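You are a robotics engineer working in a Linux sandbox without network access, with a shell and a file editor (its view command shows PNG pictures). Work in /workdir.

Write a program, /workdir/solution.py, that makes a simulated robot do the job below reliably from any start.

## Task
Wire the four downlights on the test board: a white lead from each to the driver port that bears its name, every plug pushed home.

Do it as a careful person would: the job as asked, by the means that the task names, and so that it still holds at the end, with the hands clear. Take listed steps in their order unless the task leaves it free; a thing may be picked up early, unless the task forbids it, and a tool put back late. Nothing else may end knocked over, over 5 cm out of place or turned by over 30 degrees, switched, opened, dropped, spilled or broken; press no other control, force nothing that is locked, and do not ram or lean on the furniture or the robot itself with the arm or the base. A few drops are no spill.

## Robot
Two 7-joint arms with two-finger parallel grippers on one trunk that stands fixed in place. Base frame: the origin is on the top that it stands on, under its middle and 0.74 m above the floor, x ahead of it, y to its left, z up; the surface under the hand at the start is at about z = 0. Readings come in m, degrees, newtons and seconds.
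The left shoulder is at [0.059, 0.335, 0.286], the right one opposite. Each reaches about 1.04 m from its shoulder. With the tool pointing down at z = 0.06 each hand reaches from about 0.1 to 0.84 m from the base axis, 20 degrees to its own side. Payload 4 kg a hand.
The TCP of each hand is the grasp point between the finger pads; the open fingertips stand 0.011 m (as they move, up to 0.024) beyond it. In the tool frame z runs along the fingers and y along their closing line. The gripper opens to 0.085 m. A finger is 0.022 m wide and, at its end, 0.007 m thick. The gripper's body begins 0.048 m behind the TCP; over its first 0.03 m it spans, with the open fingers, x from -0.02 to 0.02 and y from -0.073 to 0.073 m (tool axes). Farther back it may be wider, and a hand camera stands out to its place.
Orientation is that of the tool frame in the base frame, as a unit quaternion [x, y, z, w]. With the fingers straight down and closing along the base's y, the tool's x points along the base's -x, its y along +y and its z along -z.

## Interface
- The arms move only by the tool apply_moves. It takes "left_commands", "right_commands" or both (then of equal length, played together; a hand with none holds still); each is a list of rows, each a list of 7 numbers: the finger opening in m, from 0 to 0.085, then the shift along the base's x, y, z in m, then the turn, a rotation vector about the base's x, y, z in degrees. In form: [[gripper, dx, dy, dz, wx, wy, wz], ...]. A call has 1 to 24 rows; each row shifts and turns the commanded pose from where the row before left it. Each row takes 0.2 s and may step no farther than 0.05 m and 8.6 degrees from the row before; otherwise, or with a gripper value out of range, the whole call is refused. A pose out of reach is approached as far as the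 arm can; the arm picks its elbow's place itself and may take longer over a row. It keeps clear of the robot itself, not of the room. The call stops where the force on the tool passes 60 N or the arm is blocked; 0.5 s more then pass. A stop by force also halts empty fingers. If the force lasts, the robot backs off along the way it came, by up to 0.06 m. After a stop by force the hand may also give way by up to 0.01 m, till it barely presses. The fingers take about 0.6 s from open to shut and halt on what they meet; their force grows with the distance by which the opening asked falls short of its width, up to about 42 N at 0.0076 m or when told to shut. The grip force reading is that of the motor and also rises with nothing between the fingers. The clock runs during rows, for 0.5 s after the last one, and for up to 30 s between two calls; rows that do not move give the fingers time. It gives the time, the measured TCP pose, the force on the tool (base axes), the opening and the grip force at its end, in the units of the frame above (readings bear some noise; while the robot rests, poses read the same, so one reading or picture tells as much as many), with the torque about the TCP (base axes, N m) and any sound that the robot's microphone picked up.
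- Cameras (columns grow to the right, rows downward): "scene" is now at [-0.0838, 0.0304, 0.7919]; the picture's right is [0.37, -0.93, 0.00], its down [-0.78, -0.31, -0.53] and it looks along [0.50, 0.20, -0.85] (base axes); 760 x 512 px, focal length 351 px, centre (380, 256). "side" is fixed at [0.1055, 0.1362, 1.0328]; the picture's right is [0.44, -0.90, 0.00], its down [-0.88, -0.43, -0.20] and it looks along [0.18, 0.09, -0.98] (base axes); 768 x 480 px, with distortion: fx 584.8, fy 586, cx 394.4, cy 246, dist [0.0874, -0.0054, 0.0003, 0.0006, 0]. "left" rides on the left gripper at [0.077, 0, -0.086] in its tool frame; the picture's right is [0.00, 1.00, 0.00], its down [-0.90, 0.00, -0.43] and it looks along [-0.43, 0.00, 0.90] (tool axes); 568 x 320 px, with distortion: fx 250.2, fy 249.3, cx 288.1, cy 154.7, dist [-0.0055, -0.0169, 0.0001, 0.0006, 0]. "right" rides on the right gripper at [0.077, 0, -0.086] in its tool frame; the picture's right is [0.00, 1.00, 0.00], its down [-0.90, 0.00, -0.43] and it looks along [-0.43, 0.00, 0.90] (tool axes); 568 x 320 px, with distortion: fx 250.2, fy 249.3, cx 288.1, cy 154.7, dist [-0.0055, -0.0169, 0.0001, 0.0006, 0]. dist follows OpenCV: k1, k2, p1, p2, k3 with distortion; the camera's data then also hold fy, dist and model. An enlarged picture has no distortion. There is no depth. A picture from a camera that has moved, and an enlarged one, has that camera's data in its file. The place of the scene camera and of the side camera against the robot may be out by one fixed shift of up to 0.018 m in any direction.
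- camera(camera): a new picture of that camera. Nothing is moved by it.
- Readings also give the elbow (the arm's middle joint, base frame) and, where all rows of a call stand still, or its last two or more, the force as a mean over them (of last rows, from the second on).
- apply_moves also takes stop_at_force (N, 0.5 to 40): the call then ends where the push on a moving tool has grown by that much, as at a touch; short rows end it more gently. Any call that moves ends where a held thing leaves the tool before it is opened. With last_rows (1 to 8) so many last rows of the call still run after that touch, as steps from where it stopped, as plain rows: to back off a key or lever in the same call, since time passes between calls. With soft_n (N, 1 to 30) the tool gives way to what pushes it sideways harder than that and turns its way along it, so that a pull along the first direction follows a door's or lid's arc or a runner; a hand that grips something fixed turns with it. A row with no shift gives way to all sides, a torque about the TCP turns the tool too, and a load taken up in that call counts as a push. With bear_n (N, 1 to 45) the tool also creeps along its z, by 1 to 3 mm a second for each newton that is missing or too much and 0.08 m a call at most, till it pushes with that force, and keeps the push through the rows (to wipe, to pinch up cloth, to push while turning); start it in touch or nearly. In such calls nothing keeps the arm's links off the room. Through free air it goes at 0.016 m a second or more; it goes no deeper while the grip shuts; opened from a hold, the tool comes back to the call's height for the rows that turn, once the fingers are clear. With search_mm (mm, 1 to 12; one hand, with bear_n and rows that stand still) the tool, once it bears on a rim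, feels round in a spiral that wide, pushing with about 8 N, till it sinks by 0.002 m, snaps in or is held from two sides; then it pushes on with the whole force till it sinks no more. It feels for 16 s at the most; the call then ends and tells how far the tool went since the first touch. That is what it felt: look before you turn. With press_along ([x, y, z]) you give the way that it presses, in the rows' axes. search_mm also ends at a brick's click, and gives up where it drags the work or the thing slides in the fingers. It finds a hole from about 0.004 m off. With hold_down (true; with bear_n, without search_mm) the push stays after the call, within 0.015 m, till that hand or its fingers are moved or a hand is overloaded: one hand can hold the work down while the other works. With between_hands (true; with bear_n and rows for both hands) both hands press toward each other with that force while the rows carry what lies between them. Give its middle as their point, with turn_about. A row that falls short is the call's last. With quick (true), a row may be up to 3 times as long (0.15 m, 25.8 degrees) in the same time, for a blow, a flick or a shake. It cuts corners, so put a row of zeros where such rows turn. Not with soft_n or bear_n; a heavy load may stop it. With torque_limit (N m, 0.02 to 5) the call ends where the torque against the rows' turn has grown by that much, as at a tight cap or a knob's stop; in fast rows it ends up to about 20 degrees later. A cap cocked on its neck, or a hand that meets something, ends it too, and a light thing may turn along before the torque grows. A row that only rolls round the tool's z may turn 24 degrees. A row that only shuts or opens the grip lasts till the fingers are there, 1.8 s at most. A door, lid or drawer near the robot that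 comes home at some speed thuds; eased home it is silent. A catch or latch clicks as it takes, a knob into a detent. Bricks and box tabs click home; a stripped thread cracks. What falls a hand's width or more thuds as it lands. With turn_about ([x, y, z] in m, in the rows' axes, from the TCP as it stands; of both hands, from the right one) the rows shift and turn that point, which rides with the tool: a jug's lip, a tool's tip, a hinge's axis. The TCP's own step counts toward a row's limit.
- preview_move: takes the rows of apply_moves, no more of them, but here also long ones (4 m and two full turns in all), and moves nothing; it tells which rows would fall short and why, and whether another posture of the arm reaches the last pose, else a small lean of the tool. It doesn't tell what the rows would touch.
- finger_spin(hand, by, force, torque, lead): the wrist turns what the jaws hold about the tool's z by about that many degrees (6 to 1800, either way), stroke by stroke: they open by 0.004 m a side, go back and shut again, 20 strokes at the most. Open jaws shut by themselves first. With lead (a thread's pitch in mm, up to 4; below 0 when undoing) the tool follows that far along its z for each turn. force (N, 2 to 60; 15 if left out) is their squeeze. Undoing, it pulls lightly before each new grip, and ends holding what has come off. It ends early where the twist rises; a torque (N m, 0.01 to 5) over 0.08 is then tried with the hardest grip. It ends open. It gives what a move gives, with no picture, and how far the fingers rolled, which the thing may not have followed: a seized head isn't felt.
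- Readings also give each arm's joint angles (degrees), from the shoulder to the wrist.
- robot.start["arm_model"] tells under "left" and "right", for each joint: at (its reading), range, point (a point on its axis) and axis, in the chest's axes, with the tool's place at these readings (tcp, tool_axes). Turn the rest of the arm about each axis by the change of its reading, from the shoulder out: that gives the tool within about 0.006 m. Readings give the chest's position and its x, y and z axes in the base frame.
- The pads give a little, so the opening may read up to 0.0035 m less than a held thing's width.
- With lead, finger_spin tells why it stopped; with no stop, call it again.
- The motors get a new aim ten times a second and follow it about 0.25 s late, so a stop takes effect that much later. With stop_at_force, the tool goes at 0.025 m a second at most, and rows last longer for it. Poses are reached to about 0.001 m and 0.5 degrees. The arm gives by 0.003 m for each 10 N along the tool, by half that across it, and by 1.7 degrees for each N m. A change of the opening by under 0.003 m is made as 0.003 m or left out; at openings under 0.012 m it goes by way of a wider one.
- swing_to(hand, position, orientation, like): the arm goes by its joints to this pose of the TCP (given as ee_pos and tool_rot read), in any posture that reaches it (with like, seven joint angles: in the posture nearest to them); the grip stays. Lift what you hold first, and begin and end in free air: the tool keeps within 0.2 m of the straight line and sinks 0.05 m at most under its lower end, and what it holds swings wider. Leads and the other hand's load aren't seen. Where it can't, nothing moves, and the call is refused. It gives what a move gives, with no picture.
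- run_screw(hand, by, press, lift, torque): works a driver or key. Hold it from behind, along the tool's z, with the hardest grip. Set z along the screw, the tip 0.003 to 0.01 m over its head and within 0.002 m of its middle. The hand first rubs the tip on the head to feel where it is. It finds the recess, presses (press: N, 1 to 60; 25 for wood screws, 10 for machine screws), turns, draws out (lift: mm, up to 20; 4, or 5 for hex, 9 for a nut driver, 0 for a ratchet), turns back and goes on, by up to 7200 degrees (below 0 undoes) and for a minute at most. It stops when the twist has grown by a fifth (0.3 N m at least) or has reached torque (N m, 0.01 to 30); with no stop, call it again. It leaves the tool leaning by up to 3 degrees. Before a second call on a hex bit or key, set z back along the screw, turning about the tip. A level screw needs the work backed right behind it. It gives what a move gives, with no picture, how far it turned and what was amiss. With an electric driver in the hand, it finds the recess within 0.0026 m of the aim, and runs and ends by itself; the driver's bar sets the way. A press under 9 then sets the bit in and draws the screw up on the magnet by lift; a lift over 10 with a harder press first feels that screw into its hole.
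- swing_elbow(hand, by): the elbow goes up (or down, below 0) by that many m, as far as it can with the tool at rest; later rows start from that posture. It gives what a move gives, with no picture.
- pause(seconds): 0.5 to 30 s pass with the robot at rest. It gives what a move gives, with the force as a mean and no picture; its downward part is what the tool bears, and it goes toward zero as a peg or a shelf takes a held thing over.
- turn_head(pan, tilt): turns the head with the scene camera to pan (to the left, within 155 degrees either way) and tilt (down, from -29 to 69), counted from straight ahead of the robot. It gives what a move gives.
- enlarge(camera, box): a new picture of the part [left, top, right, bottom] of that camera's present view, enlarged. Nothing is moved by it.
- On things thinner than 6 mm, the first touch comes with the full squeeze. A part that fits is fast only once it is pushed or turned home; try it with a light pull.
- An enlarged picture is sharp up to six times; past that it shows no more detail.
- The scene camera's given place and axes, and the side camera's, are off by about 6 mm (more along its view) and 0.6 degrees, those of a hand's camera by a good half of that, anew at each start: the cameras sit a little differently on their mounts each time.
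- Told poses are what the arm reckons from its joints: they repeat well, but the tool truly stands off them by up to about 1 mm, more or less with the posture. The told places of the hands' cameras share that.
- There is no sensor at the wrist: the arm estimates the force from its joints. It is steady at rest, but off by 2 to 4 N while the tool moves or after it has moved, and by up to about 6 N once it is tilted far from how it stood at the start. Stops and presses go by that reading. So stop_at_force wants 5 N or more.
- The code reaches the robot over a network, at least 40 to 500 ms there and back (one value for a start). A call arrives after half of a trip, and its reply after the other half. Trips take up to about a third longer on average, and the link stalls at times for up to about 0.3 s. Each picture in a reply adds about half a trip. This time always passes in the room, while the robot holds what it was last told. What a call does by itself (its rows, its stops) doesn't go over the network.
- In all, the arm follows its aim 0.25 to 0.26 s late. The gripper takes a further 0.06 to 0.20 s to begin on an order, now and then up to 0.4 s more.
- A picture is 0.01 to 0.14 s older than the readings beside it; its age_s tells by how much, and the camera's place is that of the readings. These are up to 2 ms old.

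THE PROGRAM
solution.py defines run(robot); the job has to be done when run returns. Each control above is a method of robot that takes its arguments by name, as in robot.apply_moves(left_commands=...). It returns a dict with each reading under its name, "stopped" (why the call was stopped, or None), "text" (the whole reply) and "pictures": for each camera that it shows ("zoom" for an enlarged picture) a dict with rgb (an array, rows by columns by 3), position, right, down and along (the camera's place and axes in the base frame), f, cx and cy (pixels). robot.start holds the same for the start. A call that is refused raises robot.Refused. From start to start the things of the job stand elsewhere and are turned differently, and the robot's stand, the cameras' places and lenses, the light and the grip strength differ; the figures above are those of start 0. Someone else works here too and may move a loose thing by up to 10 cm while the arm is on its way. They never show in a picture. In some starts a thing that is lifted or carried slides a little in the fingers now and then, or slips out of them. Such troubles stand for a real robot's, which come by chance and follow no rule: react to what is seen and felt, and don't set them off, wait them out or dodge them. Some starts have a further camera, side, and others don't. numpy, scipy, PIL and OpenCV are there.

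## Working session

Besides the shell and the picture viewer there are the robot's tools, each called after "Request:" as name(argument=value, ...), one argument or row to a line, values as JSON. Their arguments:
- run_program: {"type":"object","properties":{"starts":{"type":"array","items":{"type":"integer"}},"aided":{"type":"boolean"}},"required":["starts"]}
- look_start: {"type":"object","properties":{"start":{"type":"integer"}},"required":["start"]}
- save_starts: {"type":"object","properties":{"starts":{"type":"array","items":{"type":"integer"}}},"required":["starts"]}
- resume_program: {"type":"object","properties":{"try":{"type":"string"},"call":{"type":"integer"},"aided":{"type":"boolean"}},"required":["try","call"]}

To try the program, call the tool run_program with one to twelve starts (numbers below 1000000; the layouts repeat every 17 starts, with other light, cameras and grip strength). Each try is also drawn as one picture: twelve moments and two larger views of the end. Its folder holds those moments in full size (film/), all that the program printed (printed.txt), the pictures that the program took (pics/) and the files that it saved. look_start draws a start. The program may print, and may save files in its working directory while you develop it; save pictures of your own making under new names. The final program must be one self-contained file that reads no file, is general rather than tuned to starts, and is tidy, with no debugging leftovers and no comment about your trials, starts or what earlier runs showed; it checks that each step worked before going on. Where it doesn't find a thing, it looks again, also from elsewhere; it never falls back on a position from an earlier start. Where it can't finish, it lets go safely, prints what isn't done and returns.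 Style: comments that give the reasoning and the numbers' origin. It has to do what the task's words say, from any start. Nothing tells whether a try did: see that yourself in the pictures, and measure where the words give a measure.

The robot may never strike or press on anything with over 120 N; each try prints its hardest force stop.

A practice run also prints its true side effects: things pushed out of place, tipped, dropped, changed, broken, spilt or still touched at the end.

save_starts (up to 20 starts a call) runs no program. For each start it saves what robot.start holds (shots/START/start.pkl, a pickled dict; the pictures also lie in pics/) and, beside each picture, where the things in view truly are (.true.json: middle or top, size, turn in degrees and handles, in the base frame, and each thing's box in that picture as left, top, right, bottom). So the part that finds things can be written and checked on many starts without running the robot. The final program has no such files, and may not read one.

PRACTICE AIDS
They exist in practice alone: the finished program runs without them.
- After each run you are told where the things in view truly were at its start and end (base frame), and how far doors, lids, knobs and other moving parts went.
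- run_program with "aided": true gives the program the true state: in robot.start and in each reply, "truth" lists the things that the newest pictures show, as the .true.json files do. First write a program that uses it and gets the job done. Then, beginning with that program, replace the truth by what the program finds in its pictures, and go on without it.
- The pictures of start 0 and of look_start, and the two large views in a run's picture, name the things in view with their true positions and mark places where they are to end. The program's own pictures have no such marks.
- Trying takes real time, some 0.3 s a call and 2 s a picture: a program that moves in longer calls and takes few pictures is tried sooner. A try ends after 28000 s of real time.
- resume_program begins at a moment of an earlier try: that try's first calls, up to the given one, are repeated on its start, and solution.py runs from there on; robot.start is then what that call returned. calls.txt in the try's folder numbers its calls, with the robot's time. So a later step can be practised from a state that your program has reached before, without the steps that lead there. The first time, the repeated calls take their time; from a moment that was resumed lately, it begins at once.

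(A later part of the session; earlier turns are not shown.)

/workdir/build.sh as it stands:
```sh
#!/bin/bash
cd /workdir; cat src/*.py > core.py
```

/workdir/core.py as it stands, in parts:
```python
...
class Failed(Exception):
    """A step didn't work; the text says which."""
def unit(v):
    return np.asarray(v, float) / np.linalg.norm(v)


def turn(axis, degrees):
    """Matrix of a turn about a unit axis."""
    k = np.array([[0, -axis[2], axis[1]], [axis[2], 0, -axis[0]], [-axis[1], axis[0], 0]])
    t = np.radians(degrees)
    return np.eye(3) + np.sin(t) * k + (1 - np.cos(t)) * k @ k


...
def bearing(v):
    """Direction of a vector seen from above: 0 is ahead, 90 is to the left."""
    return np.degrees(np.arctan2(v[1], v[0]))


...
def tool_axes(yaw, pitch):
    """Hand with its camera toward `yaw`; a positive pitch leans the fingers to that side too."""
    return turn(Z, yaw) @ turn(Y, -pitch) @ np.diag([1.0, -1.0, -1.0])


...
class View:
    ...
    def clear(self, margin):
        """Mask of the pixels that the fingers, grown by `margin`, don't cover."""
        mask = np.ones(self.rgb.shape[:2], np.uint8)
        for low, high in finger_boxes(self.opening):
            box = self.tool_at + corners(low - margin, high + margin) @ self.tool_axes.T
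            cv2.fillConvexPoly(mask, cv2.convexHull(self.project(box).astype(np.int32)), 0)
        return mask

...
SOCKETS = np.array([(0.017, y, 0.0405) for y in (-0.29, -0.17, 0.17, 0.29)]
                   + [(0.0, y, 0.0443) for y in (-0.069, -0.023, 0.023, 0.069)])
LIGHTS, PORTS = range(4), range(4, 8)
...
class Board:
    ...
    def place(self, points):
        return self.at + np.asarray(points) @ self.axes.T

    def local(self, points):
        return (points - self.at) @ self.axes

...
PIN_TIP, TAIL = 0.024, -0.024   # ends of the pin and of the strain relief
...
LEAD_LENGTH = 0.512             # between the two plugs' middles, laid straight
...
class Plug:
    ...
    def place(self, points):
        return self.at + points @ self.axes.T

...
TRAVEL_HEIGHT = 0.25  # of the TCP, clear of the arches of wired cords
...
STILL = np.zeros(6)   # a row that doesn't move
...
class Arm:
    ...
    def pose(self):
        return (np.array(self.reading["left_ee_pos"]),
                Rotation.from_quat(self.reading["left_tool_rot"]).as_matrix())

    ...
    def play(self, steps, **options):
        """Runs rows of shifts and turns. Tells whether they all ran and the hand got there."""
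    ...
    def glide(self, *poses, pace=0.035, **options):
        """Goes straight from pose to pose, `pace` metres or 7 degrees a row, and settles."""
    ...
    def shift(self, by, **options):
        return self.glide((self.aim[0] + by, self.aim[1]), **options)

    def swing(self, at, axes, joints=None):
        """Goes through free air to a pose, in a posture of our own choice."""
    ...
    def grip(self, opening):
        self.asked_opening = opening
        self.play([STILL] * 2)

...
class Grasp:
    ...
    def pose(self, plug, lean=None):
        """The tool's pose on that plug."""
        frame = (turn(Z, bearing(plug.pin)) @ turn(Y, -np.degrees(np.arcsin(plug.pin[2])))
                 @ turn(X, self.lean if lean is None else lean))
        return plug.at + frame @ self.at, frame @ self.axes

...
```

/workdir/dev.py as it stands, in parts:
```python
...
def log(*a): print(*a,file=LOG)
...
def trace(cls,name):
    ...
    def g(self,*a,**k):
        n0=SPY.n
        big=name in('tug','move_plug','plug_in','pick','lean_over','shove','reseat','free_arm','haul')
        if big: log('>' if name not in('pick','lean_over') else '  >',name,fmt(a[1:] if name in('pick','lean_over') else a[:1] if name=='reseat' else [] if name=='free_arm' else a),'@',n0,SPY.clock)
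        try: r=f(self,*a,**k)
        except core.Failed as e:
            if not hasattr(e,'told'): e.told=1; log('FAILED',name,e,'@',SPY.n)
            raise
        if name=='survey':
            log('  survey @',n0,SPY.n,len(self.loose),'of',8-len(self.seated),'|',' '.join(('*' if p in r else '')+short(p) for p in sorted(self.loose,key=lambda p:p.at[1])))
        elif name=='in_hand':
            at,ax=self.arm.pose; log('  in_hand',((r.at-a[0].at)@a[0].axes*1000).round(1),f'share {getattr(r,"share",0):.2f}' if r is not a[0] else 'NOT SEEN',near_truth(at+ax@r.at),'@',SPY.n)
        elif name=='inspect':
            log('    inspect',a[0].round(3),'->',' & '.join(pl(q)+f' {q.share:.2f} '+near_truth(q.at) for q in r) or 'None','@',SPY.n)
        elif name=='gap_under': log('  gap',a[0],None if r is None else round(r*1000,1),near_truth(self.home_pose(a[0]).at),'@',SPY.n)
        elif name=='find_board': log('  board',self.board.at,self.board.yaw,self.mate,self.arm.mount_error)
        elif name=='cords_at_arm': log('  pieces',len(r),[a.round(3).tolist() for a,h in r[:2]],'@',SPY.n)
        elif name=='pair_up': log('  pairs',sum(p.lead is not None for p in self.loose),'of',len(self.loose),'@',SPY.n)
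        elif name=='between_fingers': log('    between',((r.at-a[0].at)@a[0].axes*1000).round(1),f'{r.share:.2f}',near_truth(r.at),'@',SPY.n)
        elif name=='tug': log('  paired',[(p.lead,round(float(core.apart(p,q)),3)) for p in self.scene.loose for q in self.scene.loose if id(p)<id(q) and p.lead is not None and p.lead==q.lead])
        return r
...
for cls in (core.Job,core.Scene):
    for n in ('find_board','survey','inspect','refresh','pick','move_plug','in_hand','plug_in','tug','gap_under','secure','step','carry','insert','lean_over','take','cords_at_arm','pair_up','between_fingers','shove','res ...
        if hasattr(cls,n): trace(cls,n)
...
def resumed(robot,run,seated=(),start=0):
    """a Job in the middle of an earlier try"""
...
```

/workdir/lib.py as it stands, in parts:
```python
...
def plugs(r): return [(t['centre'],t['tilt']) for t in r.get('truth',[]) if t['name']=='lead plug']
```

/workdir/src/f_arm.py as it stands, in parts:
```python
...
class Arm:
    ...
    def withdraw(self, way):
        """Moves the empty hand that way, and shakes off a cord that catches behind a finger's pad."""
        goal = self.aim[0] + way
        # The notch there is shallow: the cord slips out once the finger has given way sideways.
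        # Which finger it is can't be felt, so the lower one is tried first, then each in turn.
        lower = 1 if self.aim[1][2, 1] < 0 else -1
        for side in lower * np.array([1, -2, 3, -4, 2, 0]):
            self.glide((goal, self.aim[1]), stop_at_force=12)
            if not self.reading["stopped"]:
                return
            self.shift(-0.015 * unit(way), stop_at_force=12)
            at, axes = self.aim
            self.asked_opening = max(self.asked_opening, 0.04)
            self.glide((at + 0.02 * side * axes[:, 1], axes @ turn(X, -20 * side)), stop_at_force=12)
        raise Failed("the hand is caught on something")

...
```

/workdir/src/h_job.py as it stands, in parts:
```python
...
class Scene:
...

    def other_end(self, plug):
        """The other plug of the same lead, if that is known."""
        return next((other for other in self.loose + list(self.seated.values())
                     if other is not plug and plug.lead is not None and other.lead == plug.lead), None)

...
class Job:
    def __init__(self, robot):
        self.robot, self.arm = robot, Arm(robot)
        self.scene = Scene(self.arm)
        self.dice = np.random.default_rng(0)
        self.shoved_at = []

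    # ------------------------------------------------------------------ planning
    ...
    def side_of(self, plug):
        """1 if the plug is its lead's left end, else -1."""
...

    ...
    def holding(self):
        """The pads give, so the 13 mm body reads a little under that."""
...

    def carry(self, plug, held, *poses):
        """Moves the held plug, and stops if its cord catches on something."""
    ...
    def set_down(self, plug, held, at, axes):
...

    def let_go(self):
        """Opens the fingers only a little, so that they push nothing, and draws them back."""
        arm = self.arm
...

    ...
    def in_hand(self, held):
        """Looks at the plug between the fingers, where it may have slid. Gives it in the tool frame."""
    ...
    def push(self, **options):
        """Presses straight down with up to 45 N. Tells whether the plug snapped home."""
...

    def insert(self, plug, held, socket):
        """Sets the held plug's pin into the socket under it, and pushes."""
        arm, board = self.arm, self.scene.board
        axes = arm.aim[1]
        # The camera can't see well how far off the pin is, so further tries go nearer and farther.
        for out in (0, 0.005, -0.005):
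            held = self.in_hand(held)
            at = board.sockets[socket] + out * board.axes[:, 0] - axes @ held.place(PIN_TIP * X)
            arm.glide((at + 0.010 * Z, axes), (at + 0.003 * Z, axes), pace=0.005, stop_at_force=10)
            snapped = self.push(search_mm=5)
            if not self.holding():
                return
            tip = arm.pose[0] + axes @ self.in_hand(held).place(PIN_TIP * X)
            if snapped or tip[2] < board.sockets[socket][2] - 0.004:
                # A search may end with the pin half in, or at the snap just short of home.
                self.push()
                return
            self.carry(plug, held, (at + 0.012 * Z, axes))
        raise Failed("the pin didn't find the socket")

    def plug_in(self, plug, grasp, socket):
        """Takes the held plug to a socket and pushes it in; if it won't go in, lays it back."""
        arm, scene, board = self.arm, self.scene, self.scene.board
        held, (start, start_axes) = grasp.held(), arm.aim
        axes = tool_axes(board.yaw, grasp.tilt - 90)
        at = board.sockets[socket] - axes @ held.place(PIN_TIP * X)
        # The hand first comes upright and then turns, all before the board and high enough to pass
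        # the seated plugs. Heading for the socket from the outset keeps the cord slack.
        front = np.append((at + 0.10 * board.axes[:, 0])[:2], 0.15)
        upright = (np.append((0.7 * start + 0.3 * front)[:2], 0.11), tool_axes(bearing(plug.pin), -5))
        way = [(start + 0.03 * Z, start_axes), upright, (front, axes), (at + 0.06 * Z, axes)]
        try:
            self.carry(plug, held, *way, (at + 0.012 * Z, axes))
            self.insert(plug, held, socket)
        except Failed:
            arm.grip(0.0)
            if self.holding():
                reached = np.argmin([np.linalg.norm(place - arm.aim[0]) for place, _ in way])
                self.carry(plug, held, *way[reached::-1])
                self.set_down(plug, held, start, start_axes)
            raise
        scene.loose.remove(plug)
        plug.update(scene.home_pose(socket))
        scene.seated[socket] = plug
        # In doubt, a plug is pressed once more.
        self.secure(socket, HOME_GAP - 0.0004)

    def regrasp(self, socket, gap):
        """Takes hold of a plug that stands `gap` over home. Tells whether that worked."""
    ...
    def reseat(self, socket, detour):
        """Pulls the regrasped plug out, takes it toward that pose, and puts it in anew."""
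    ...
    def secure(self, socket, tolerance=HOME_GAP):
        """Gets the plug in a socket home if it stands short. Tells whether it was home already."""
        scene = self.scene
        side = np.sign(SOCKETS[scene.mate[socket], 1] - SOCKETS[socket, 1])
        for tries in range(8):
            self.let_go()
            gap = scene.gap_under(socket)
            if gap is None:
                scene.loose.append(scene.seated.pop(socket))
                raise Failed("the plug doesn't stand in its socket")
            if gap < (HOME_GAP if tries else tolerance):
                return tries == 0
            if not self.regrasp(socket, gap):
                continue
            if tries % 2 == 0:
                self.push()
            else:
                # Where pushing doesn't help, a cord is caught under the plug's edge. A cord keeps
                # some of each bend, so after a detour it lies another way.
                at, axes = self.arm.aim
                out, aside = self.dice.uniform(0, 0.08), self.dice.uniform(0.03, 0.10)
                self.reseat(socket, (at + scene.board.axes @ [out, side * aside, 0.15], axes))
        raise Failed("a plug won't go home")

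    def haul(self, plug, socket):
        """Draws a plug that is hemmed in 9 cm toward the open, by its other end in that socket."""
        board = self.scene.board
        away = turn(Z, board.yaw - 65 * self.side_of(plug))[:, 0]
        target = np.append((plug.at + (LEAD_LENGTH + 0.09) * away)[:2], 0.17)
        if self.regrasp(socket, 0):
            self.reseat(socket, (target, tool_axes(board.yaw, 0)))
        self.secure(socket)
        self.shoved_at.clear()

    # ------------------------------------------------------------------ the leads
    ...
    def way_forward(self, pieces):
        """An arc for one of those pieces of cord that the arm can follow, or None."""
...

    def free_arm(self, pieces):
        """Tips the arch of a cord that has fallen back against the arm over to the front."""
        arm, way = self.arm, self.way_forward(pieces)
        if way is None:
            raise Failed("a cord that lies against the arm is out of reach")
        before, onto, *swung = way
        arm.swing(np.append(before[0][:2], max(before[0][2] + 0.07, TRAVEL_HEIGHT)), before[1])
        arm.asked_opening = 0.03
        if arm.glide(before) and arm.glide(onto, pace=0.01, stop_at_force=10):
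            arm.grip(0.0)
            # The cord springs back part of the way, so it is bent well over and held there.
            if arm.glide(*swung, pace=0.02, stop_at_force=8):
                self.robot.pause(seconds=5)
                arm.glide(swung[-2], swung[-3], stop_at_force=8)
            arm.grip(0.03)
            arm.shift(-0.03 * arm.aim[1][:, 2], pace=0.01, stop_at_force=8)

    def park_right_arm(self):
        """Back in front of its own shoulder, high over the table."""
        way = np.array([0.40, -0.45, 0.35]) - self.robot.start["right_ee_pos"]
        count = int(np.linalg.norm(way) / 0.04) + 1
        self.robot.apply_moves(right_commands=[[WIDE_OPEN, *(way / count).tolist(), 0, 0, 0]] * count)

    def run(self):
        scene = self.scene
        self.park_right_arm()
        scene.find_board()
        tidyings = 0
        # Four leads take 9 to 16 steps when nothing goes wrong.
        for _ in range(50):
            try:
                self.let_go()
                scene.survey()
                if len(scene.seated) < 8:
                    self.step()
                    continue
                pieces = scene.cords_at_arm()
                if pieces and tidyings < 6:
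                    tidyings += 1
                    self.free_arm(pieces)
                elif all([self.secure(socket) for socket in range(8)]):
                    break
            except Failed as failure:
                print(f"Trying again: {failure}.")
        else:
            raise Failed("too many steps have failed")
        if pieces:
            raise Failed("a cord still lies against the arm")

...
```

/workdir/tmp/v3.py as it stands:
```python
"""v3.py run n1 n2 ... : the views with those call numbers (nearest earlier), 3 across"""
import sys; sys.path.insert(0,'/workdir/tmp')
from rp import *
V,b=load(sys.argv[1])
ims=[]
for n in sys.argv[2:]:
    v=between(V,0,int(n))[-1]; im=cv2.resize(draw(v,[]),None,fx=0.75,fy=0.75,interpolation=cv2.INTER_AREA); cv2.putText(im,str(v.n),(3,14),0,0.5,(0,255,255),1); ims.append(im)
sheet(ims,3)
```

```bash
cd /workdir; python - <<'EOF'
def sub(path, old, new, count=1):
    s=open(path).read()
    assert s.count(old)>=1, (path, old)
    open(path,'w').write(s.replace(old,new,count))
H='src/h_job.py'
s=open(H).read()
a=s.index('    def insert(self, plug, held, socket):'); b=s.index('        scene.loose.remove(plug)\n')
s=s[:a]+'''    def insert(self, plug, held, socket):
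        """Pushes the held plug into the socket under it. Tells whether it will stand by itself."""
        arm, board = self.arm, self.scene.board
        axes, rim = arm.aim[1], board.sockets[socket]

        def depth():
            return (rim - arm.pose[0] - axes @ self.in_hand(held).place(PIN_TIP * X))[2]

        # The camera can't see well how far off the pin is, so further tries go nearer and farther.
        for out in (0, 0.005, -0.005):
            held = self.in_hand(held)
            at = rim + out * board.axes[:, 0] - axes @ held.place(PIN_TIP * X)
            arm.glide((at + 0.010 * Z, axes), (at + 0.003 * Z, axes), pace=0.005, stop_at_force=10)
            snapped = self.push(search_mm=5)
            if not self.holding():
                return True
            if snapped or depth() > 0.004:
                # A search may end with the pin half in, or at the snap just short of home.
                # With less than half of its 10 mm in, a plug is tipped out by its cord.
                return self.push() or snapped or depth() > 0.005
            self.carry(plug, held, (at + 0.012 * Z, axes))
        raise Failed("the pin didn't find the socket")

    def far_out(self, socket):
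        """A pose well before the board, where the cord from the plug in that socket is nearly taut."""
        board = self.scene.board
        away = turn(Z, board.yaw + self.scene.toward_mate(socket) * self.dice.uniform(15, 45))[:, 0]
        return board.sockets[socket] + 0.41 * away + 0.14 * Z, tool_axes(board.yaw, -5)

    def plug_in(self, plug, grasp, socket):
        """Takes the held plug to a socket and pushes it in; if it won't go in, lays it back."""
        arm, scene, board = self.arm, self.scene, self.scene.board
        held, (start, start_axes) = grasp.held(), arm.aim
        axes = tool_axes(board.yaw, grasp.tilt - 90)
        at = board.sockets[socket] - axes @ held.place(PIN_TIP * X)
        # The hand first comes upright and then turns, all before the board and high enough to pass
        # the seated plugs. Heading for the socket from the outset keeps the cord slack.
        front = np.append((at + 0.10 * board.axes[:, 0])[:2], 0.15)
        upright = (np.append((0.7 * start + 0.3 * front)[:2], 0.11), tool_axes(bearing(plug.pin), -5))
        way = [(start + 0.03 * Z, start_axes), upright, (front, axes), (at + 0.06 * Z, axes)]
        try:
            self.carry(plug, held, *way[:2])
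            if socket in self.missed and scene.mate[socket] in scene.seated:
                # Its cord may run under others and drag them onto the socket. Drawn taut and then
                # brought in from above, it leaves them behind.
                arm.glide(self.far_out(scene.mate[socket]), pace=0.02, stop_at_force=12)
                way[2] = (front + self.dice.uniform(0.04, 0.12) * Z, axes)
            self.carry(plug, held, *way[2:], (at + 0.012 * Z, axes))
            if not self.insert(plug, held, socket):
                arm.shift(0.01 * Z, pace=0.004)
                raise Failed("something lies under the plug's edge")
        except Failed:
            self.missed.add(socket)
            arm.grip(0.0)
            if self.holding():
                reached = np.argmin([np.linalg.norm(place - arm.aim[0]) for place, _ in way])
                self.carry(plug, held, *way[reached::-1])
                self.set_down(plug, held, start, start_axes)
            raise
'''+s[b:]
open(H,'w').write(s)
sub(H,'''        self.shoved_at = []
''','''        self.shoved_at = []   # where plugs lay when they were shoved
        self.missed = set()   # the sockets that a plug has failed to get into
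''')
sub(H,'''    def other_end(self, plug):
''','''    def toward_mate(self, socket):
        """1 if the socket with the same name lies to the left of that one, else -1."""
        return np.sign(SOCKETS[self.mate[socket], 1] - SOCKETS[socket, 1])

    def other_end(self, plug):
''')
sub(H,'''        side = np.sign(SOCKETS[scene.mate[socket], 1] - SOCKETS[socket, 1])
''','')
sub(H,'''                out, aside = self.dice.uniform(0, 0.08), self.dice.uniform(0.03, 0.10)
                self.reseat(socket, (at + scene.board.axes @ [out, side * aside, 0.15], axes))''','''                detour = self.dice.uniform([0, 0.03, 0.15], [0.08, 0.10, 0.15])
                detour[1] *= scene.toward_mate(socket)
                self.reseat(socket, (at + scene.board.axes @ detour, axes))''')
sub(H,'''    def haul(self, plug, socket):
        """Draws a plug that is hemmed in 9 cm toward the open, by its other end in that socket."""
        board = self.scene.board
        away = turn(Z, board.yaw - 65 * self.side_of(plug))[:, 0]
        target = np.append((plug.at + (LEAD_LENGTH + 0.09) * away)[:2], 0.17)
        if self.regrasp(socket, 0):
            self.reseat(socket, (target, tool_axes(board.yaw, 0)))
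        self.secure(socket)
        self.shoved_at.clear()
''','''    def drag_lead(self, socket, pose):
        """Takes the plug in a socket to that pose, which drags its lead along, and puts it back."""
        if self.regrasp(socket, 0):
            self.reseat(socket, pose)
        self.secure(socket)

    def haul(self, plug, socket):
        """Draws a plug that is hemmed in 9 cm toward the open, by its other end in that socket."""
        board = self.scene.board
        away = turn(Z, board.yaw - 65 * self.side_of(plug))[:, 0]
        target = np.append((plug.at + (LEAD_LENGTH + 0.09) * away)[:2], 0.17)
        self.drag_lead(socket, (target, tool_axes(board.yaw, 0)))
        self.shoved_at.clear()
''')
s=open(H).read()
a=s.index('    def free_arm(self, pieces):'); b=s.index('    def park_right_arm(self):')
s=s[:a]+'''    def tip_forward(self, way):
        """Takes a cord and bends its arch over along that arc."""
        arm = self.arm
        before, onto, *swung = way
        arm.swing(np.append(before[0][:2], max(before[0][2] + 0.07, TRAVEL_HEIGHT)), before[1])
        arm.asked_opening = 0.03
        if arm.glide(before, stop_at_force=12):
            arm.glide(onto, pace=0.01, stop_at_force=10)
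        if np.linalg.norm(arm.pose[0] - onto[0]) > 0.01:
            raise Failed("the hand was stopped short of the cord")
        arm.grip(0.0)
        # A cord gives in the grip, and reads about 2.5 mm.
        if arm.opening < 0.001:
            arm.grip(0.03)
            raise Failed("the fingers missed the cord")
        # The cord springs back part of the way, so it is bent well over and held there.
        if arm.glide(*swung, pace=0.02, stop_at_force=8):
            self.robot.pause(seconds=5)
            arm.glide(swung[-2], swung[-3], stop_at_force=8)
        # Let go while it is slack, it would spring deeper into the hand and catch there.
        arm.shift(-0.02 * arm.aim[1][:, 2], pace=0.003, stop_at_force=7)

    def free_arm(self, pieces, tries):
        """Brings a cord that has fallen back against the arm over to the front."""
        scene = self.scene
        if tries % 3 < 2 and (way := self.way_forward(pieces)):
            return self.tip_forward(way)
        # Where the fingers can't get it, the whole lead is drawn to the front by one of its plugs.
        # The leads that pass the arm take turns, the one with the most slack there first.
        y = scene.board.local(self.arm.kinematics.foot)[1]
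        lights = sorted(LIGHTS, key=lambda k: abs((SOCKETS[k, 1] + SOCKETS[scene.mate[k], 1]) / 2 - y))
        light = lights[next(self.turns) % 3]
        self.drag_lead(light, self.far_out(scene.mate[light]))

'''+s[b:]
open(H,'w').write(s)
sub(H,'''        self.missed = set()   # the sockets that a plug has failed to get into
''','''        self.missed = set()   # the sockets that a plug has failed to get into
        self.turns = itertools.count()
''')
sub(H,'''                if pieces and tidyings < 6:
                    tidyings += 1
                    self.free_arm(pieces)
''','''                if pieces and tidyings < 12:
                    tidyings += 1
                    self.free_arm(pieces, tidyings - 1)
''')
sub('dev.py',"'reseat','free_arm','haul')\n","'reseat','free_arm','haul','drag_lead')\n")
sub('dev.py',"a[:1] if name=='reseat'","a[:1] if name in('reseat','drag_lead')")
sub('dev.py',"'close_at','haul'):","'close_at','haul','drag_lead','let_go'):")
EOF
./build.sh; python -c "import core"
cat > tmp/exp_run.py <<'EOF'
import sys,os
sys.path.insert(0,'/workdir')
import dev,core,numpy as np
from core import *
S=int(os.getcwd().split('start')[-1])
RUN,SEATED,PREP=PLAN[S]
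def body(robot):
    job=dev.resumed(robot,RUN,SEATED,S); arm,scene=job.arm,job.scene
    job.park_right_arm=scene.find_board=lambda:None
    arm.asked_opening=min(arm.opening,0.085) if arm.opening>0.02 else 0
    exec(PREP)
    try: job.run(); dev.log('DONE')
    except Failed as f: dev.log('NOT DONE',f)
    job.let_go()
def run(robot): dev.run(robot,body)
EOF
(echo "PLAN={65:('032_start65',range(8),''),72:('032_start72',[0,1,2,3,4,6,7],''),71:('032_start71',range(8),'')}"; cat tmp/exp_run.py) > solution.py; grep -E "^      # (46[0-9]|45[6-9]) " runs/032_start72/log.txt | cut -c7-120
```

```text
# 457 955.9 apply 2  [0.3642, 0.1432, 0.0267] F [1.7, 1.1, 1.1] o 0.0248 q [-42, 66, -51, 132, 26, 4, 74]
# 458 957.7 apply 4  [0.3639, 0.1713, 0.055] F [1.6, -0.4, 0.0] o 0.0248 q [-50, 64, -57, 132, 26, 12, 75]
# 459 960.0 apply 7  [0.3634, 0.171, 0.25] F [0.6, 1.6, -0.7] o 0.0248 q [-67, 47, -90, 122, 6, 41, 70]
# 460 967.3 swing 0  [0.4133, -0.14, 0.2702] F [2.4, 0.6, -1.6] o 0.0248 q [50, 44, -1, 48, -3, 91, -51]
# 461 969.4 apply 2  [0.4134, -0.1399, 0.2699] F [2.3, 0.7, -1.6] o 0.0848 q [50, 44, -1, 48, -3, 91, -51]
# 463 972.0 apply 5  [0.413, 0.0202, 0.2701] F [1.0, -0.2, -0.2] o 0.0848 q [38, 26, -1, 79, -3, 78, -39]
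# 465 974.7 apply 5  [0.4132, 0.1798, 0.2697] F [2.0, -1.3, -0.8] o 0.0848 q [23, 16, 2, 95, -2, 74, -20]
# 467 977.3 apply 5  [0.4132, 0.3402, 0.2695] F [1.7, -0.1, 0.2] o 0.0848 q [6, 12, 9, 100, -2, 72, 4]
# 469 980.0 apply 5  [0.4132, 0.5005, 0.2695] F [1.3, -2.7, 0.9] o 0.0848 q [-12, 17, 16, 94, -2, 74, 29]
```

Request:
resume_program(
  try="032_start65",
  call=465,
  aided=true,
)

```text
start 65: the program ran to its end; ended at 1041 s after 65 calls; force stops 0; side effects: none; picture: runs/035_start65/film.png
truly, at the start (base frame, m): light lead middle [0.431, 0.336, 0.003]; lead plug middle [0.43, 0.08, 0.007], turned 41.0 degrees; lead plug middle [0.432, 0.592, 0.007], turned 76.0 degrees; light lead middle [0.359, 0.154, 0.003]; lead plug middle [0.321, -0.099, 0.007], turned 23.0 degrees; lead plug middle [0.401, 0.405, 0.007], turned -98.0 degrees; light lead middle [0.295, 0.372, 0.007]; lead plug middle [0.359, 0.129, 0.007], turned 103.0 degrees; lead plug middle [0.286, 0.622, 0.007], turned -41.0 degrees; light lead middle [0.317, 0.332, 0.003]; lead plug middle [0.306, 0.082, 0.007], turned 174.0 degrees; lead plug middle [0.324, 0.579, 0.007], turned 57.0 degrees
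truly, at the end (base frame, m): light lead middle [0.221, 0.377, 0.088]; lead plug middle [0.214, 0.237, 0.059], turned -180.0 degrees; lead plug middle [0.231, 0.55, 0.055], turned 2.0 degrees; light lead middle [0.221, 0.144, 0.087]; lead plug middle [0.231, -0.03, 0.055], turned 179.0 degrees; lead plug middle [0.214, 0.283, 0.059], turned 0.0 degrees; light lead middle [0.15, 0.21, 0.059]; lead plug middle [0.23, 0.09, 0.055], turned -178.0 degrees; lead plug middle [0.213, 0.329, 0.058], turned -1.0 degrees; light lead middle [0.184, 0.289, 0.113]; lead plug middle [0.214, 0.191, 0.059], turned 179.0 degrees; lead plug middle [0.23, 0.43, 0.055], turned 1.0 degrees; drain trap middle [0.305, -0.405, 0.029], turned 0.0 degrees
```

Request:
resume_program(
  try="032_start72",
  call=459,
  aided=true,
)

```text
start 72: the program ran to its end; ended at 1181 s after 102 calls; force stops 0; side effects: none; picture: runs/036_start72/film.png
truly, at the start (base frame, m): light lead middle [0.418, 0.263, 0.003]; lead plug middle [0.41, 0.008, 0.007], turned 87.0 degrees; lead plug middle [0.424, 0.519, 0.007], turned -59.0 degrees; light lead middle [0.401, 0.172, 0.003]; lead plug middle [0.42, -0.082, 0.007], turned -59.0 degrees; lead plug middle [0.368, 0.425, 0.007], turned 98.0 degrees; light lead middle [0.363, 0.257, 0.003]; lead plug middle [0.342, 0.002, 0.007], turned -54.0 degrees; lead plug middle [0.383, 0.511, 0.007], turned 153.0 degrees; light lead middle [0.306, 0.156, 0.003]; lead plug middle [0.293, -0.099, 0.007], turned 58.0 degrees; lead plug middle [0.319, 0.412, 0.007], turned 132.0 degrees
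truly, at the end (base frame, m): light lead middle [0.232, 0.361, 0.079]; lead plug middle [0.213, 0.236, 0.059], turned -90.0 degrees; lead plug middle [0.23, 0.55, 0.054], turned 2.0 degrees; light lead middle [0.271, 0.148, 0.065]; lead plug middle [0.23, -0.029, 0.055], turned 178.0 degrees; lead plug middle [0.213, 0.283, 0.059], turned 2.0 degrees; light lead middle [0.265, 0.304, 0.09]; lead plug middle [0.213, 0.19, 0.059], turned 179.0 degrees; lead plug middle [0.23, 0.43, 0.055], turned 4.0 degrees; light lead middle [0.148, 0.185, 0.121]; lead plug middle [0.23, 0.09, 0.055], turned 180.0 degrees; lead plug middle [0.213, 0.329, 0.059], turned 1.0 degrees; drain trap middle [0.305, -0.405, 0.029], turned 0.0 degrees
```

Request:
resume_program(
  try="032_start71",
  call=475,
  aided=true,
)

```text
start 71: the program ran to its end; ended at 1049 s after 69 calls; force stops 0; side effects: none; picture: runs/037_start71/film.png
truly, at the start (base frame, m): light lead middle [0.423, 0.413, 0.003]; lead plug middle [0.421, 0.157, 0.007], turned 41.0 degrees; lead plug middle [0.425, 0.668, 0.007], turned 76.0 degrees; light lead middle [0.346, 0.21, 0.003]; lead plug middle [0.322, -0.04, 0.007], turned 37.0 degrees; lead plug middle [0.393, 0.456, 0.007], turned -39.0 degrees; light lead middle [0.361, 0.319, 0.003]; lead plug middle [0.369, 0.064, 0.007], turned -174.0 degrees; lead plug middle [0.35, 0.574, 0.007], turned 137.0 degrees; light lead middle [0.299, 0.318, 0.003]; lead plug middle [0.3, 0.063, 0.007], turned 68.0 degrees; lead plug middle [0.299, 0.574, 0.007], turned 143.0 degrees
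truly, at the end (base frame, m): light lead middle [0.237, 0.429, 0.076]; lead plug middle [0.213, 0.287, 0.058], turned -180.0 degrees; lead plug middle [0.23, 0.6, 0.055], turned 2.0 degrees; light lead middle [0.275, 0.193, 0.106]; lead plug middle [0.23, 0.02, 0.055], turned 180.0 degrees; lead plug middle [0.213, 0.333, 0.058], turned 1.0 degrees; light lead middle [0.249, 0.284, 0.058]; lead plug middle [0.23, 0.14, 0.055], turned 180.0 degrees; lead plug middle [0.213, 0.379, 0.059], turned 3.0 degrees; light lead middle [0.298, 0.378, 0.109]; lead plug middle [0.213, 0.241, 0.058], turned 178.0 degrees; lead plug middle [0.23, 0.48, 0.054], turned 0.0 degrees; drain trap middle [0.305, -0.355, 0.029], turned 0.0 degrees
```

```bash
cd /workdir; for r in 035_start65 036_start72 037_start71; do echo == $r; python lg.py $r 0 | cut -c1-600; done
```

```text
== 035_start65
 |S0 <pieces 13 [[0.095, 0.278, 0.025], [0.126, 0.326, 0.015]] @ 13>
 free_arm  @13 {18 stopped in row 19: FORCE z 0.1847} {19 stopped in row 4: FORCE z 0.1859} |S0 <pieces 0 [] @ 33> gap-0.1 gap0.1 gap0.2 gap-0.0 gap-0.5 gap-0.5 gap-0.1 gap-0.4 <DONE> <real 134 calls 65>
== 036_start72
 |S17 *[?]0.365,0.128 h-65
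 mv (0.365,0.128,0.010 h-64 p19) (0.363,0.175 h-90) @22 t0 c1 LEAN btw9.8/err[-0.4, 4.7, 14.6] btw9.3/err[0.0, 5.0, 14.6] btw8.3/err[1.1, 2.3, 10.4] btw6.5/err[1.5, 0.8, 9.5] IN (0.363,0.141 h-90) 5 @42 HAND [ 8. -0.5 1.2] true-est [3.8 0.1 2.1] tilt 12 @ 45 snap {50 stopped in row 2: FORCE z 0.0662} {51 stopped in row 1: FORCE z 0.0662} {52 stopped in row 3: FORCE z 0.068} gap-1.0 |S0 <pieces 0 [] @ 70> gap-0.2 gap-0.4 gap-1.5 gap-1.4 gap-1.3 gap-1.0 gap0.1 gap-0.7 <DONE> <real 353 calls 102>
== 037_start71
 |S0 <pieces 15 [[0.093, 0.394, 0.16], [0.106, 0.384, 0.172]] @ 13>
 free_arm  @13 |S0 <pieces 0 [] @ 37> gap0.1 gap0.7 gap0.2 gap-0.1 gap0.3 gap-0.1 gap0.2 gap0.5 <DONE> <real 213 calls 69>
```

```bash
cd /workdir; grep -E "^      # (4[3-9]|5[0-6]) " runs/036_start72/log.txt | cut -c7-230; grep -E "^      # (1[4-9]|2[0-3]) " runs/035_start65/log.txt | cut -c7-200;  grep -E "^      # (1[4-9]|2[0-6]) " runs/037_start71/log.txt | cut -c7-200
```

```text
# 43 1042.1 apply 11 {'stop_at_force': 15} [0.3543, 0.1812, 0.1101] F [1.1, -1.5, -1.1] o 0.0127 q [15, 24, -21, 122, 19, 40, 41]
# 44 1052.2 apply 24 {'stop_at_force': 15} [0.2317, 0.2373, 0.097] F [3.3, -1.5, 0.1] o 0.0133 q [13, 41, -1, 116, -10, 68, -6]
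# 46 1054.9 apply 5 {'stop_at_force': 10} [0.2306, 0.2376, 0.0957] F [2.3, -1.9, 0.2] o 0.0133 q [13, 41, -1, 116, -10, 68, -6]
# 47 1075.7 apply 5 {'bear_n': 45, 'press_along': [0, 0, -1], 'search_mm': 5} [0.2301, 0.237, 0.0667] F [2.4, -2.3, 0.6] o 0.0127 q [11, 52, -1, 109, -10, 73, -5] the left tool went since the first touch: [-0.0006, -0.001, -
# 48 1077.7 apply 5 {'bear_n': 45, 'press_along': [0, 0, -1]} [0.2306, 0.237, 0.0663] F [4.1, -0.5, 44.2] o 0.0127 q [11, 53, -1, 108, -10, 74, -5]
# 49 1079.8 apply 2  [0.2307, 0.2371, 0.0664] F [0.9, -1.7, -0.6] o 0.0248 q [11, 53, -1, 108, -10, 74, -5]
# 50 1081.7 apply 3 {'stop_at_force': 12} [0.2381, 0.2368, 0.0662] F [0.8, -2.1, -0.5] o 0.0248 q [11, 54, -1, 107, -10, 75, -5] stopped in row 2 (left hand): the force on the tool changed by as much as was asked; the comman
# 51 1083.3 apply 2 {'stop_at_force': 12} [0.237, 0.2367, 0.0662] F [0.3, -1.7, -0.8] o 0.0248 q [11, 53, -1, 107, -10, 75, -5] stopped in row 1 (left hand): the force on the tool changed by as much as was asked; the command
# 52 1085.1 apply 4 {'stop_at_force': 12} [0.2384, 0.2277, 0.068] F [3.7, 1.4, 3.6] o 0.0404 q [2, 53, -3, 110, -16, 72, 0] stopped in row 3 (left hand): the force on the tool changed by as much as was asked; the commanded p
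# 53 1087.7 apply 2 {'stop_at_force': 12} [0.2619, 0.2368, 0.0876] F [-0.5, -3.7, -1.4] o 0.04 q [1, 52, -2, 106, -15, 78, 0]
# 54 1095.3 apply 6 {'stop_at_force': 12} [0.2611, 0.237, 0.2476] F [2.6, -0.9, -1.6] o 0.04 q [0, 33, -3, 102, -15, 100, -6]
# 55 1098.1 apply 9  [0.2785, 0.3155, 0.2072] F [1.8, -1.6, -0.1] o 0.0852 q [-9, 13, 11, 120, -18, 72, -20]
# 14 940.8 swing 0  [0.096, 0.1738, 0.2502] F [-1.6, 2.8, -2.1] o 0.0851 q [96, 27, 7, 110, 6, 97, -117]
# 15 947.3 apply 5 {'stop_at_force': 12} [0.0952, 0.1748, 0.1122] F [-2.5, 0.8, -1.8] o 0.0303 q [97, 45, 8, 115, 4, 75, -118]
# 16 951.1 apply 8 {'stop_at_force': 10} [0.1054, 0.2318, 0.073] F [-1.5, 0.2, -2.1] o 0.0303 q [96, 49, 8, 126, 5, 60, -118]
# 17 952.7 apply 2  [0.1054, 0.2315, 0.073] F [-1.2, 0.0, -2.1] o 0.0022 q [96, 49, 8, 126, 5, 60, -118]
# 18 964.0 apply 24 {'stop_at_force': 8} [0.2721, 0.2312, 0.1847] F [-3.7, -2.9, -3.2] o 0.0022 q [16, 38, -3, 100, -4, 91, 14] stopped in row 19 (left hand): the force on the tool changed by as
# 19 965.5 apply 8 {'stop_at_force': 7} [0.2729, 0.2299, 0.1859] F [-4.4, -2.7, -4.4] o 0.0022 q [16, 38, -3, 100, -4, 92, 14] stopped in row 4 (left hand): the force on the tool changed by as m
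# 20 968.0 apply 2  [0.2725, 0.2305, 0.1855] F [-0.4, -0.3, 1.2] o 0.0255 q [16, 38, -3, 100, -4, 92, 14]
# 21 970.7 apply 3 {'stop_at_force': 12} [0.3041, 0.2251, 0.2125] F [-1.7, -0.6, 0.6] o 0.0255 q [16, 38, -3, 92, -3, 99, 14]
# 22 972.9 apply 7  [0.1764, 0.2581, 0.3072] F [0.1, 0.8, -1.6] o 0.0851 q [33, 4, -16, 114, 8, 97, 10]
# 14 928.4 swing 0  [0.142, 0.421, 0.296] F [-0.5, 3.4, 1.2] o 0.0851 q [-17, 0, 3, 120, 11, 93, -69]
# 15 932.2 apply 3 {'stop_at_force': 12} [0.1418, 0.4201, 0.2271] F [-0.8, 3.8, 0.7] o 0.0297 q [-17, 7, 3, 128, 11, 78, -72]
# 16 936.0 apply 9 {'stop_at_force': 10} [0.1024, 0.4198, 0.1696] F [0.6, 3.4, 0.3] o 0.0297 q [-18, 12, 4, 139, 14, 62, -73]
# 17 937.5 apply 2  [0.1026, 0.4198, 0.1696] F [1.0, 3.3, 0.4] o 0.0025 q [-18, 12, 4, 139, 14, 62, -73]
# 18 953.9 apply 24 {'stop_at_force': 8} [0.3619, 0.4197, 0.0595] F [-1.9, 3.7, 0.9] o 0.0025 q [-7, 62, 4, 81, 5, 92, -66]
# 19 954.9 apply 1 {'stop_at_force': 8} [0.3617, 0.4197, 0.0594] F [-2.3, 3.9, 0.9] o 0.0025 q [-7, 62, 4, 81, 5, 92, -66]
# 20 960.7 pause 0 {'seconds': 5} [0.3618, 0.4197, 0.0595] F [-2.5, 4.0, 1.0] o 0.0025 q [-7, 62, 4, 81, 5, 92, -66]
# 21 966.2 apply 5 {'stop_at_force': 8} [0.338, 0.4205, 0.1675] F [-1.2, 3.4, -0.6] o 0.0025 q [-10, 48, 0, 86, 8, 100, -58]
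# 22 968.6 apply 8 {'stop_at_force': 7} [0.3538, 0.4197, 0.1785] F [-3.5, 3.1, -0.7] o 0.0025 q [-9, 49, 1, 82, 8, 103, -57]
# 23 970.3 apply 2  [0.3546, 0.4202, 0.1784] F [-3.6, 4.2, -0.2] o 0.0252 q [-9, 49, 1, 82, 8, 104, -57]
# 24 973.0 apply 3 {'stop_at_force': 12} [0.3874, 0.4198, 0.2018] F [-3.0, 3.8, -0.4] o 0.0252 q [-9, 50, 1, 73, 7, 111, -56]
# 25 977.5 swing 0  [0.1752, 0.2568, 0.3066] F [-1.0, 0.4, -0.5] o 0.0252 q [46, 4, -2, 114, 7, 97, 11]
# 26 979.4 apply 2  [0.1754, 0.2567, 0.3065] F [-1.1, 0.5, -0.6] o 0.0851 q [46, 4, -2, 114, 7, 97, 11]
```

```bash
cd /workdir; python - <<'EOF'
def sub(path, old, new, count=1):
    s=open(path).read()
    assert s.count(old)>=1, (path, old)
    open(path,'w').write(s.replace(old,new,count))
F='src/f_arm.py'
sub(F,'''        goal = self.aim[0] + way
''','''        start, goal = self.aim[0], self.aim[0] + way
''')
sub(F,'''            self.shift(-0.015 * unit(way), stop_at_force=12)
            at, axes = self.aim
''','''            slacken = np.clip((self.aim[0] - start) @ unit(way), 0, 0.015)
            self.shift(-slacken * unit(way), stop_at_force=12)
            at, axes = self.aim
''')
EOF
./build.sh
(echo "PLAN={65:('032_start65',range(8),'job.way_forward=lambda p:None'),71:('032_start71',range(8),'job.way_forward=lambda p:None')}"; cat tmp/exp_run.py) > solution.py
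```

```text
(no output)
```

Request:
resume_program(
  try="032_start65",
  call=465,
  aided=true,
)

```text
start 65: the program ran to its end; ended at 1075 s after 77 calls; force stops 0; side effects: none; picture: runs/038_start65/film.png
truly, at the start (base frame, m): light lead middle [0.431, 0.336, 0.003]; lead plug middle [0.43, 0.08, 0.007], turned 41.0 degrees; lead plug middle [0.432, 0.592, 0.007], turned 76.0 degrees; light lead middle [0.359, 0.154, 0.003]; lead plug middle [0.321, -0.099, 0.007], turned 23.0 degrees; lead plug middle [0.401, 0.405, 0.007], turned -98.0 degrees; light lead middle [0.295, 0.372, 0.007]; lead plug middle [0.359, 0.129, 0.007], turned 103.0 degrees; lead plug middle [0.286, 0.622, 0.007], turned -41.0 degrees; light lead middle [0.317, 0.332, 0.003]; lead plug middle [0.306, 0.082, 0.007], turned 174.0 degrees; lead plug middle [0.324, 0.579, 0.007], turned 57.0 degrees
truly, at the end (base frame, m): light lead middle [0.206, 0.387, 0.078]; lead plug middle [0.213, 0.237, 0.059], turned 180.0 degrees; lead plug middle [0.23, 0.55, 0.055], turned 3.0 degrees; light lead middle [0.206, 0.142, 0.082]; lead plug middle [0.231, -0.03, 0.055], turned 179.0 degrees; lead plug middle [0.214, 0.283, 0.059], turned 0.0 degrees; light lead middle [0.144, 0.209, 0.069]; lead plug middle [0.23, 0.09, 0.055], turned -178.0 degrees; lead plug middle [0.213, 0.329, 0.058], turned 0.0 degrees; light lead middle [0.232, 0.323, 0.068]; lead plug middle [0.213, 0.192, 0.059], turned 179.0 degrees; lead plug middle [0.23, 0.429, 0.055], turned -1.0 degrees; drain trap middle [0.305, -0.405, 0.029], turned 0.0 degrees
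```

```bash
cd /workdir; python lg.py 038_start65 0 | cut -c1-600; python tmp/v3.py 038_start65 9 11 13 41 43 45
```

```text
 |S0 <pieces 13 [[0.097, 0.28, 0.03], [0.126, 0.326, 0.015]] @ 13>
 free_arm  @13 drag_lead 2 @13 reseat 2 @16 {17 pop z 0.1005} snap {25 stopped in row 2: FORCE z 0.0632} {26 stopped in row 2: FORCE z 0.0633} {27 stopped in row 4: FORCE z 0.0657} gap-0.3 |S0 <pieces 0 [] @ 45> gap0.3 gap-0.1 gap-0.7 gap-0.7 gap-0.3 gap-0.5 gap0.3 gap-0.6 <DONE> <real 267 calls 77>
```

View /workdir/tmp/m.png

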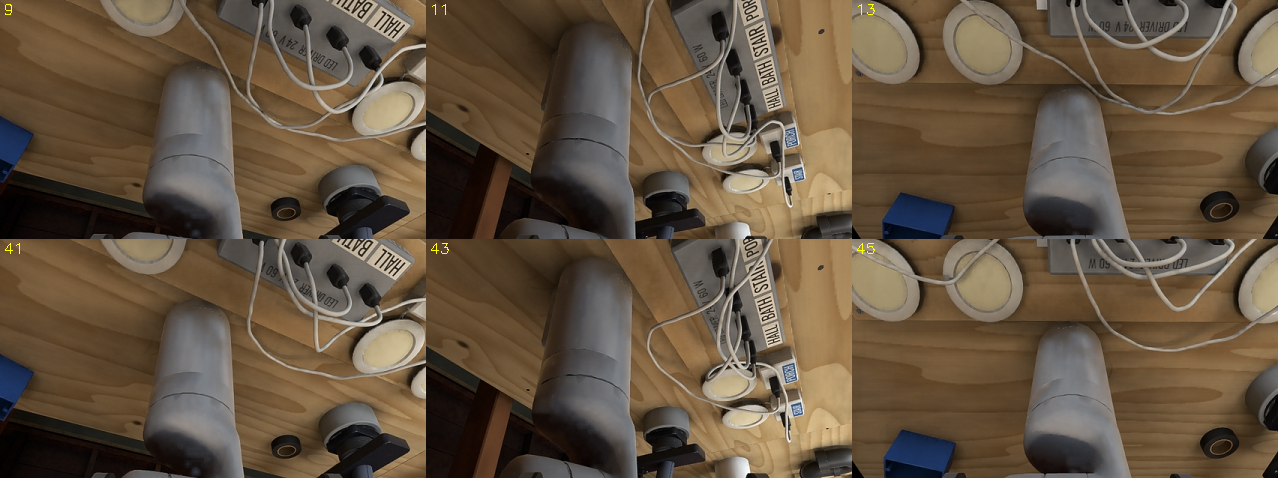

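```bash
cd /workdir; grep -E "^      # (2[1-9]|30) " runs/038_start65/log.txt | cut -c7-420; grep -A3 "bear_n': 45, 'press_along': \[0, 0, -1\]}" runs/032_start62/log.txt | grep -v '^    !' | cut -c7-150 | head -16
```

```text
# 21 972.4 apply 4 {'stop_at_force': 10} [0.2407, 0.4307, 0.0889] F [0.2, -0.8, 2.3] o 0.0129 q [-9, 42, 8, 114, 7, 67, 12]
# 22 978.5 apply 5 {'bear_n': 45, 'press_along': [0, 0, -1], 'search_mm': 5} [0.242, 0.43, 0.0636] F [-0.1, -1.9, 2.8] o 0.0129 q [-8, 51, 8, 108, 6, 71, 11] the left tool went since the first touch: [0.0015, -0.0002, -0.0187] heard: snap stopped in row 5 (left hand): it sank and bears again, or is held from two sides; the commanded pose is now the measured one
# 23 980.3 apply 5 {'bear_n': 45, 'press_along': [0, 0, -1]} [0.2425, 0.43, 0.0633] F [3.3, -1.4, 45.7] o 0.0129 q [-8, 52, 8, 108, 6, 72, 11]
# 24 982.1 apply 2  [0.2425, 0.43, 0.0633] F [0.6, -0.5, 1.1] o 0.0248 q [-8, 52, 8, 108, 6, 72, 11]
# 25 984.0 apply 3 {'stop_at_force': 12} [0.2526, 0.4301, 0.0632] F [0.5, -0.7, 3.0] o 0.0248 q [-8, 52, 8, 106, 6, 73, 11] stopped in row 2 (left hand): the force on the tool changed by as much as was asked; the commanded pose now lies on the row's line, as far along as the tool got
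# 26 985.4 apply 2 {'stop_at_force': 12} [0.2522, 0.4305, 0.0633] F [-0.3, -1.7, 1.0] o 0.0248 q [-8, 52, 8, 106, 6, 73, 11] stopped in row 2 (left hand): the force on the tool changed by as much as was asked; the commanded pose now lies on the row's line, as far along as the tool got
# 27 987.2 apply 4 {'stop_at_force': 12} [0.254, 0.4207, 0.0657] F [1.9, 0.9, 3.7] o 0.04 q [-16, 53, 6, 104, 0, 76, 16] stopped in row 4 (left hand): the force on the tool changed by as much as was asked; the commanded pose now lies on the row's line, as far along as the tool got
# 28 989.6 apply 2 {'stop_at_force': 12} [0.2739, 0.4299, 0.0878] F [0.7, 0.2, 3.9] o 0.04 q [-17, 51, 7, 100, 0, 82, 16]
# 29 997.1 apply 6 {'stop_at_force': 12} [0.2732, 0.43, 0.2499] F [0.6, -0.2, 1.1] o 0.04 q [-16, 34, 7, 95, 2, 104, 16]
# 30 999.5 apply 8  [0.2987, 0.5123, 0.2098] F [2.0, -0.8, 4.2] o 0.0847 q [-28, 27, 20, 99, -10, 84, 2]
# 125 190.9 apply 5 {'bear_n': 45, 'press_along': [0, 0, -1]} [0.2523, 0.0898, 0.0626] F [2.3, 3.6, 44.6] o 0.0128 q [31, 58, 5, 93, -26, 84, -1
# 126 192.7 apply 2  [0.2523, 0.0898, 0.0627] F [1.0, 0.0, 1.8] o 0.0248 q [31, 58, 4, 93, -25, 84, -10]
# 127 194.1 apply 4  [0.2838, 0.0895, 0.0687] F [0.6, -1.3, -0.2] o 0.0248 q [30, 58, 5, 88, -24, 87, -11]
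# 128 196.0 apply 7  [0.2845, 0.0893, 0.2509] F [1.1, -1.1, 0.3] o 0.0248 q [30, 40, 4, 84, -24, 107, -20]

# 177 274.3 apply 5 {'bear_n': 45, 'press_along': [0, 0, -1]} [0.2351, 0.3297, 0.0667] F [4.3, -0.3, 45.3] o 0.0128 q [-8, 54, -10, 109, 5, 74, 
# 178 275.9 apply 2  [0.2351, 0.3297, 0.0668] F [0.2, -0.5, 0.5] o 0.0248 q [-8, 53, -10, 109, 5, 74, -8]
# 179 277.2 apply 4  [0.267, 0.3309, 0.074] F [-0.1, -0.9, -0.4] o 0.0248 q [-8, 53, -10, 104, 5, 78, -7]
# 180 279.2 apply 7  [0.2668, 0.331, 0.2504] F [1.3, -0.9, 0.7] o 0.0248 q [-9, 33, -12, 99, 2, 102, -6]

# 290 439.5 apply 5 {'bear_n': 45, 'press_along': [0, 0, -1]} [0.2353, 0.191, 0.0666] F [3.3, 1.3, 44.5] o 0.0128 q [16, 54, -2, 105, -14, 75, -
# 291 441.5 apply 2  [0.2354, 0.1911, 0.0667] F [0.5, 0.1, 0.4] o 0.0248 q [16, 54, -2, 105, -14, 75, -8]
# 292 442.9 apply 4  [0.2675, 0.1912, 0.074] F [0.9, -1.0, 0.1] o 0.0248 q [16, 53, -2, 100, -13, 80, -9]
# 293 444.8 apply 7  [0.2669, 0.1916, 0.2495] F [1.2, 0.7, 0.4] o 0.0248 q [15, 34, -2, 96, -13, 102, -14]

# 330 508.0 apply 5 {'bear_n': 45, 'press_along': [0, 0, -1]} [0.2523, 0.4301, 0.0627] F [1.9, -0.6, 45.5] o 0.0128 q [-30, 59, -26, 103, 25, 82
```

```bash
cd /workdir; cat > solution.py <<'EOF'
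import sys,os
sys.path.insert(0,'/workdir')
import dev,core,numpy as np,cv2
from core import *
S=int(os.getcwd().split('start')[-1])
def body(robot):
    job=dev.resumed(robot,'032_start65',range(8),S); arm,scene=job.arm,job.scene
    for k,v in ((3,'ease'),(0,'search'),(2,'pause')):
        dev.log('===',v,job.regrasp(k,0))
        job.push(**({'search_mm':1} if v=='search' else {}))
        if k==3: dev.log(arm.reading['text'],list(arm.reading))
        if v=='ease': arm.play([STILL]*3,bear_n=6,press_along=[0,0,-1])
        if v=='pause': robot.pause(seconds=1)
        job.let_go()
def run(robot): dev.run(robot,body)
EOF
```

```text
(no output)
```

Request:
resume_program(
  try="032_start65",
  call=465,
  aided=true,
)

```text
start 65: the program ran to its end; ended at 986 s after 22 calls; force stops 0; side effects: none; picture: runs/039_start65/film.png
truly, at the start (base frame, m): light lead middle [0.431, 0.336, 0.003]; lead plug middle [0.43, 0.08, 0.007], turned 41.0 degrees; lead plug middle [0.432, 0.592, 0.007], turned 76.0 degrees; light lead middle [0.359, 0.154, 0.003]; lead plug middle [0.321, -0.099, 0.007], turned 23.0 degrees; lead plug middle [0.401, 0.405, 0.007], turned -98.0 degrees; light lead middle [0.295, 0.372, 0.007]; lead plug middle [0.359, 0.129, 0.007], turned 103.0 degrees; lead plug middle [0.286, 0.622, 0.007], turned -41.0 degrees; light lead middle [0.317, 0.332, 0.003]; lead plug middle [0.306, 0.082, 0.007], turned 174.0 degrees; lead plug middle [0.324, 0.579, 0.007], turned 57.0 degrees
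truly, at the end (base frame, m): light lead middle [0.236, 0.385, 0.08]; lead plug middle [0.214, 0.237, 0.059], turned -180.0 degrees; lead plug middle [0.23, 0.55, 0.054], turned 0.0 degrees; light lead middle [0.219, 0.144, 0.091]; lead plug middle [0.231, -0.03, 0.055], turned 179.0 degrees; lead plug middle [0.214, 0.283, 0.059], turned 0.0 degrees; light lead middle [0.144, 0.21, 0.069]; lead plug middle [0.23, 0.09, 0.055], turned -178.0 degrees; lead plug middle [0.213, 0.329, 0.058], turned -1.0 degrees; light lead middle [0.154, 0.302, 0.064]; lead plug middle [0.213, 0.191, 0.059], turned 180.0 degrees; lead plug middle [0.23, 0.43, 0.054], turned 0.0 degrees; drain trap middle [0.305, -0.405, 0.029], turned 0.0 degrees
```

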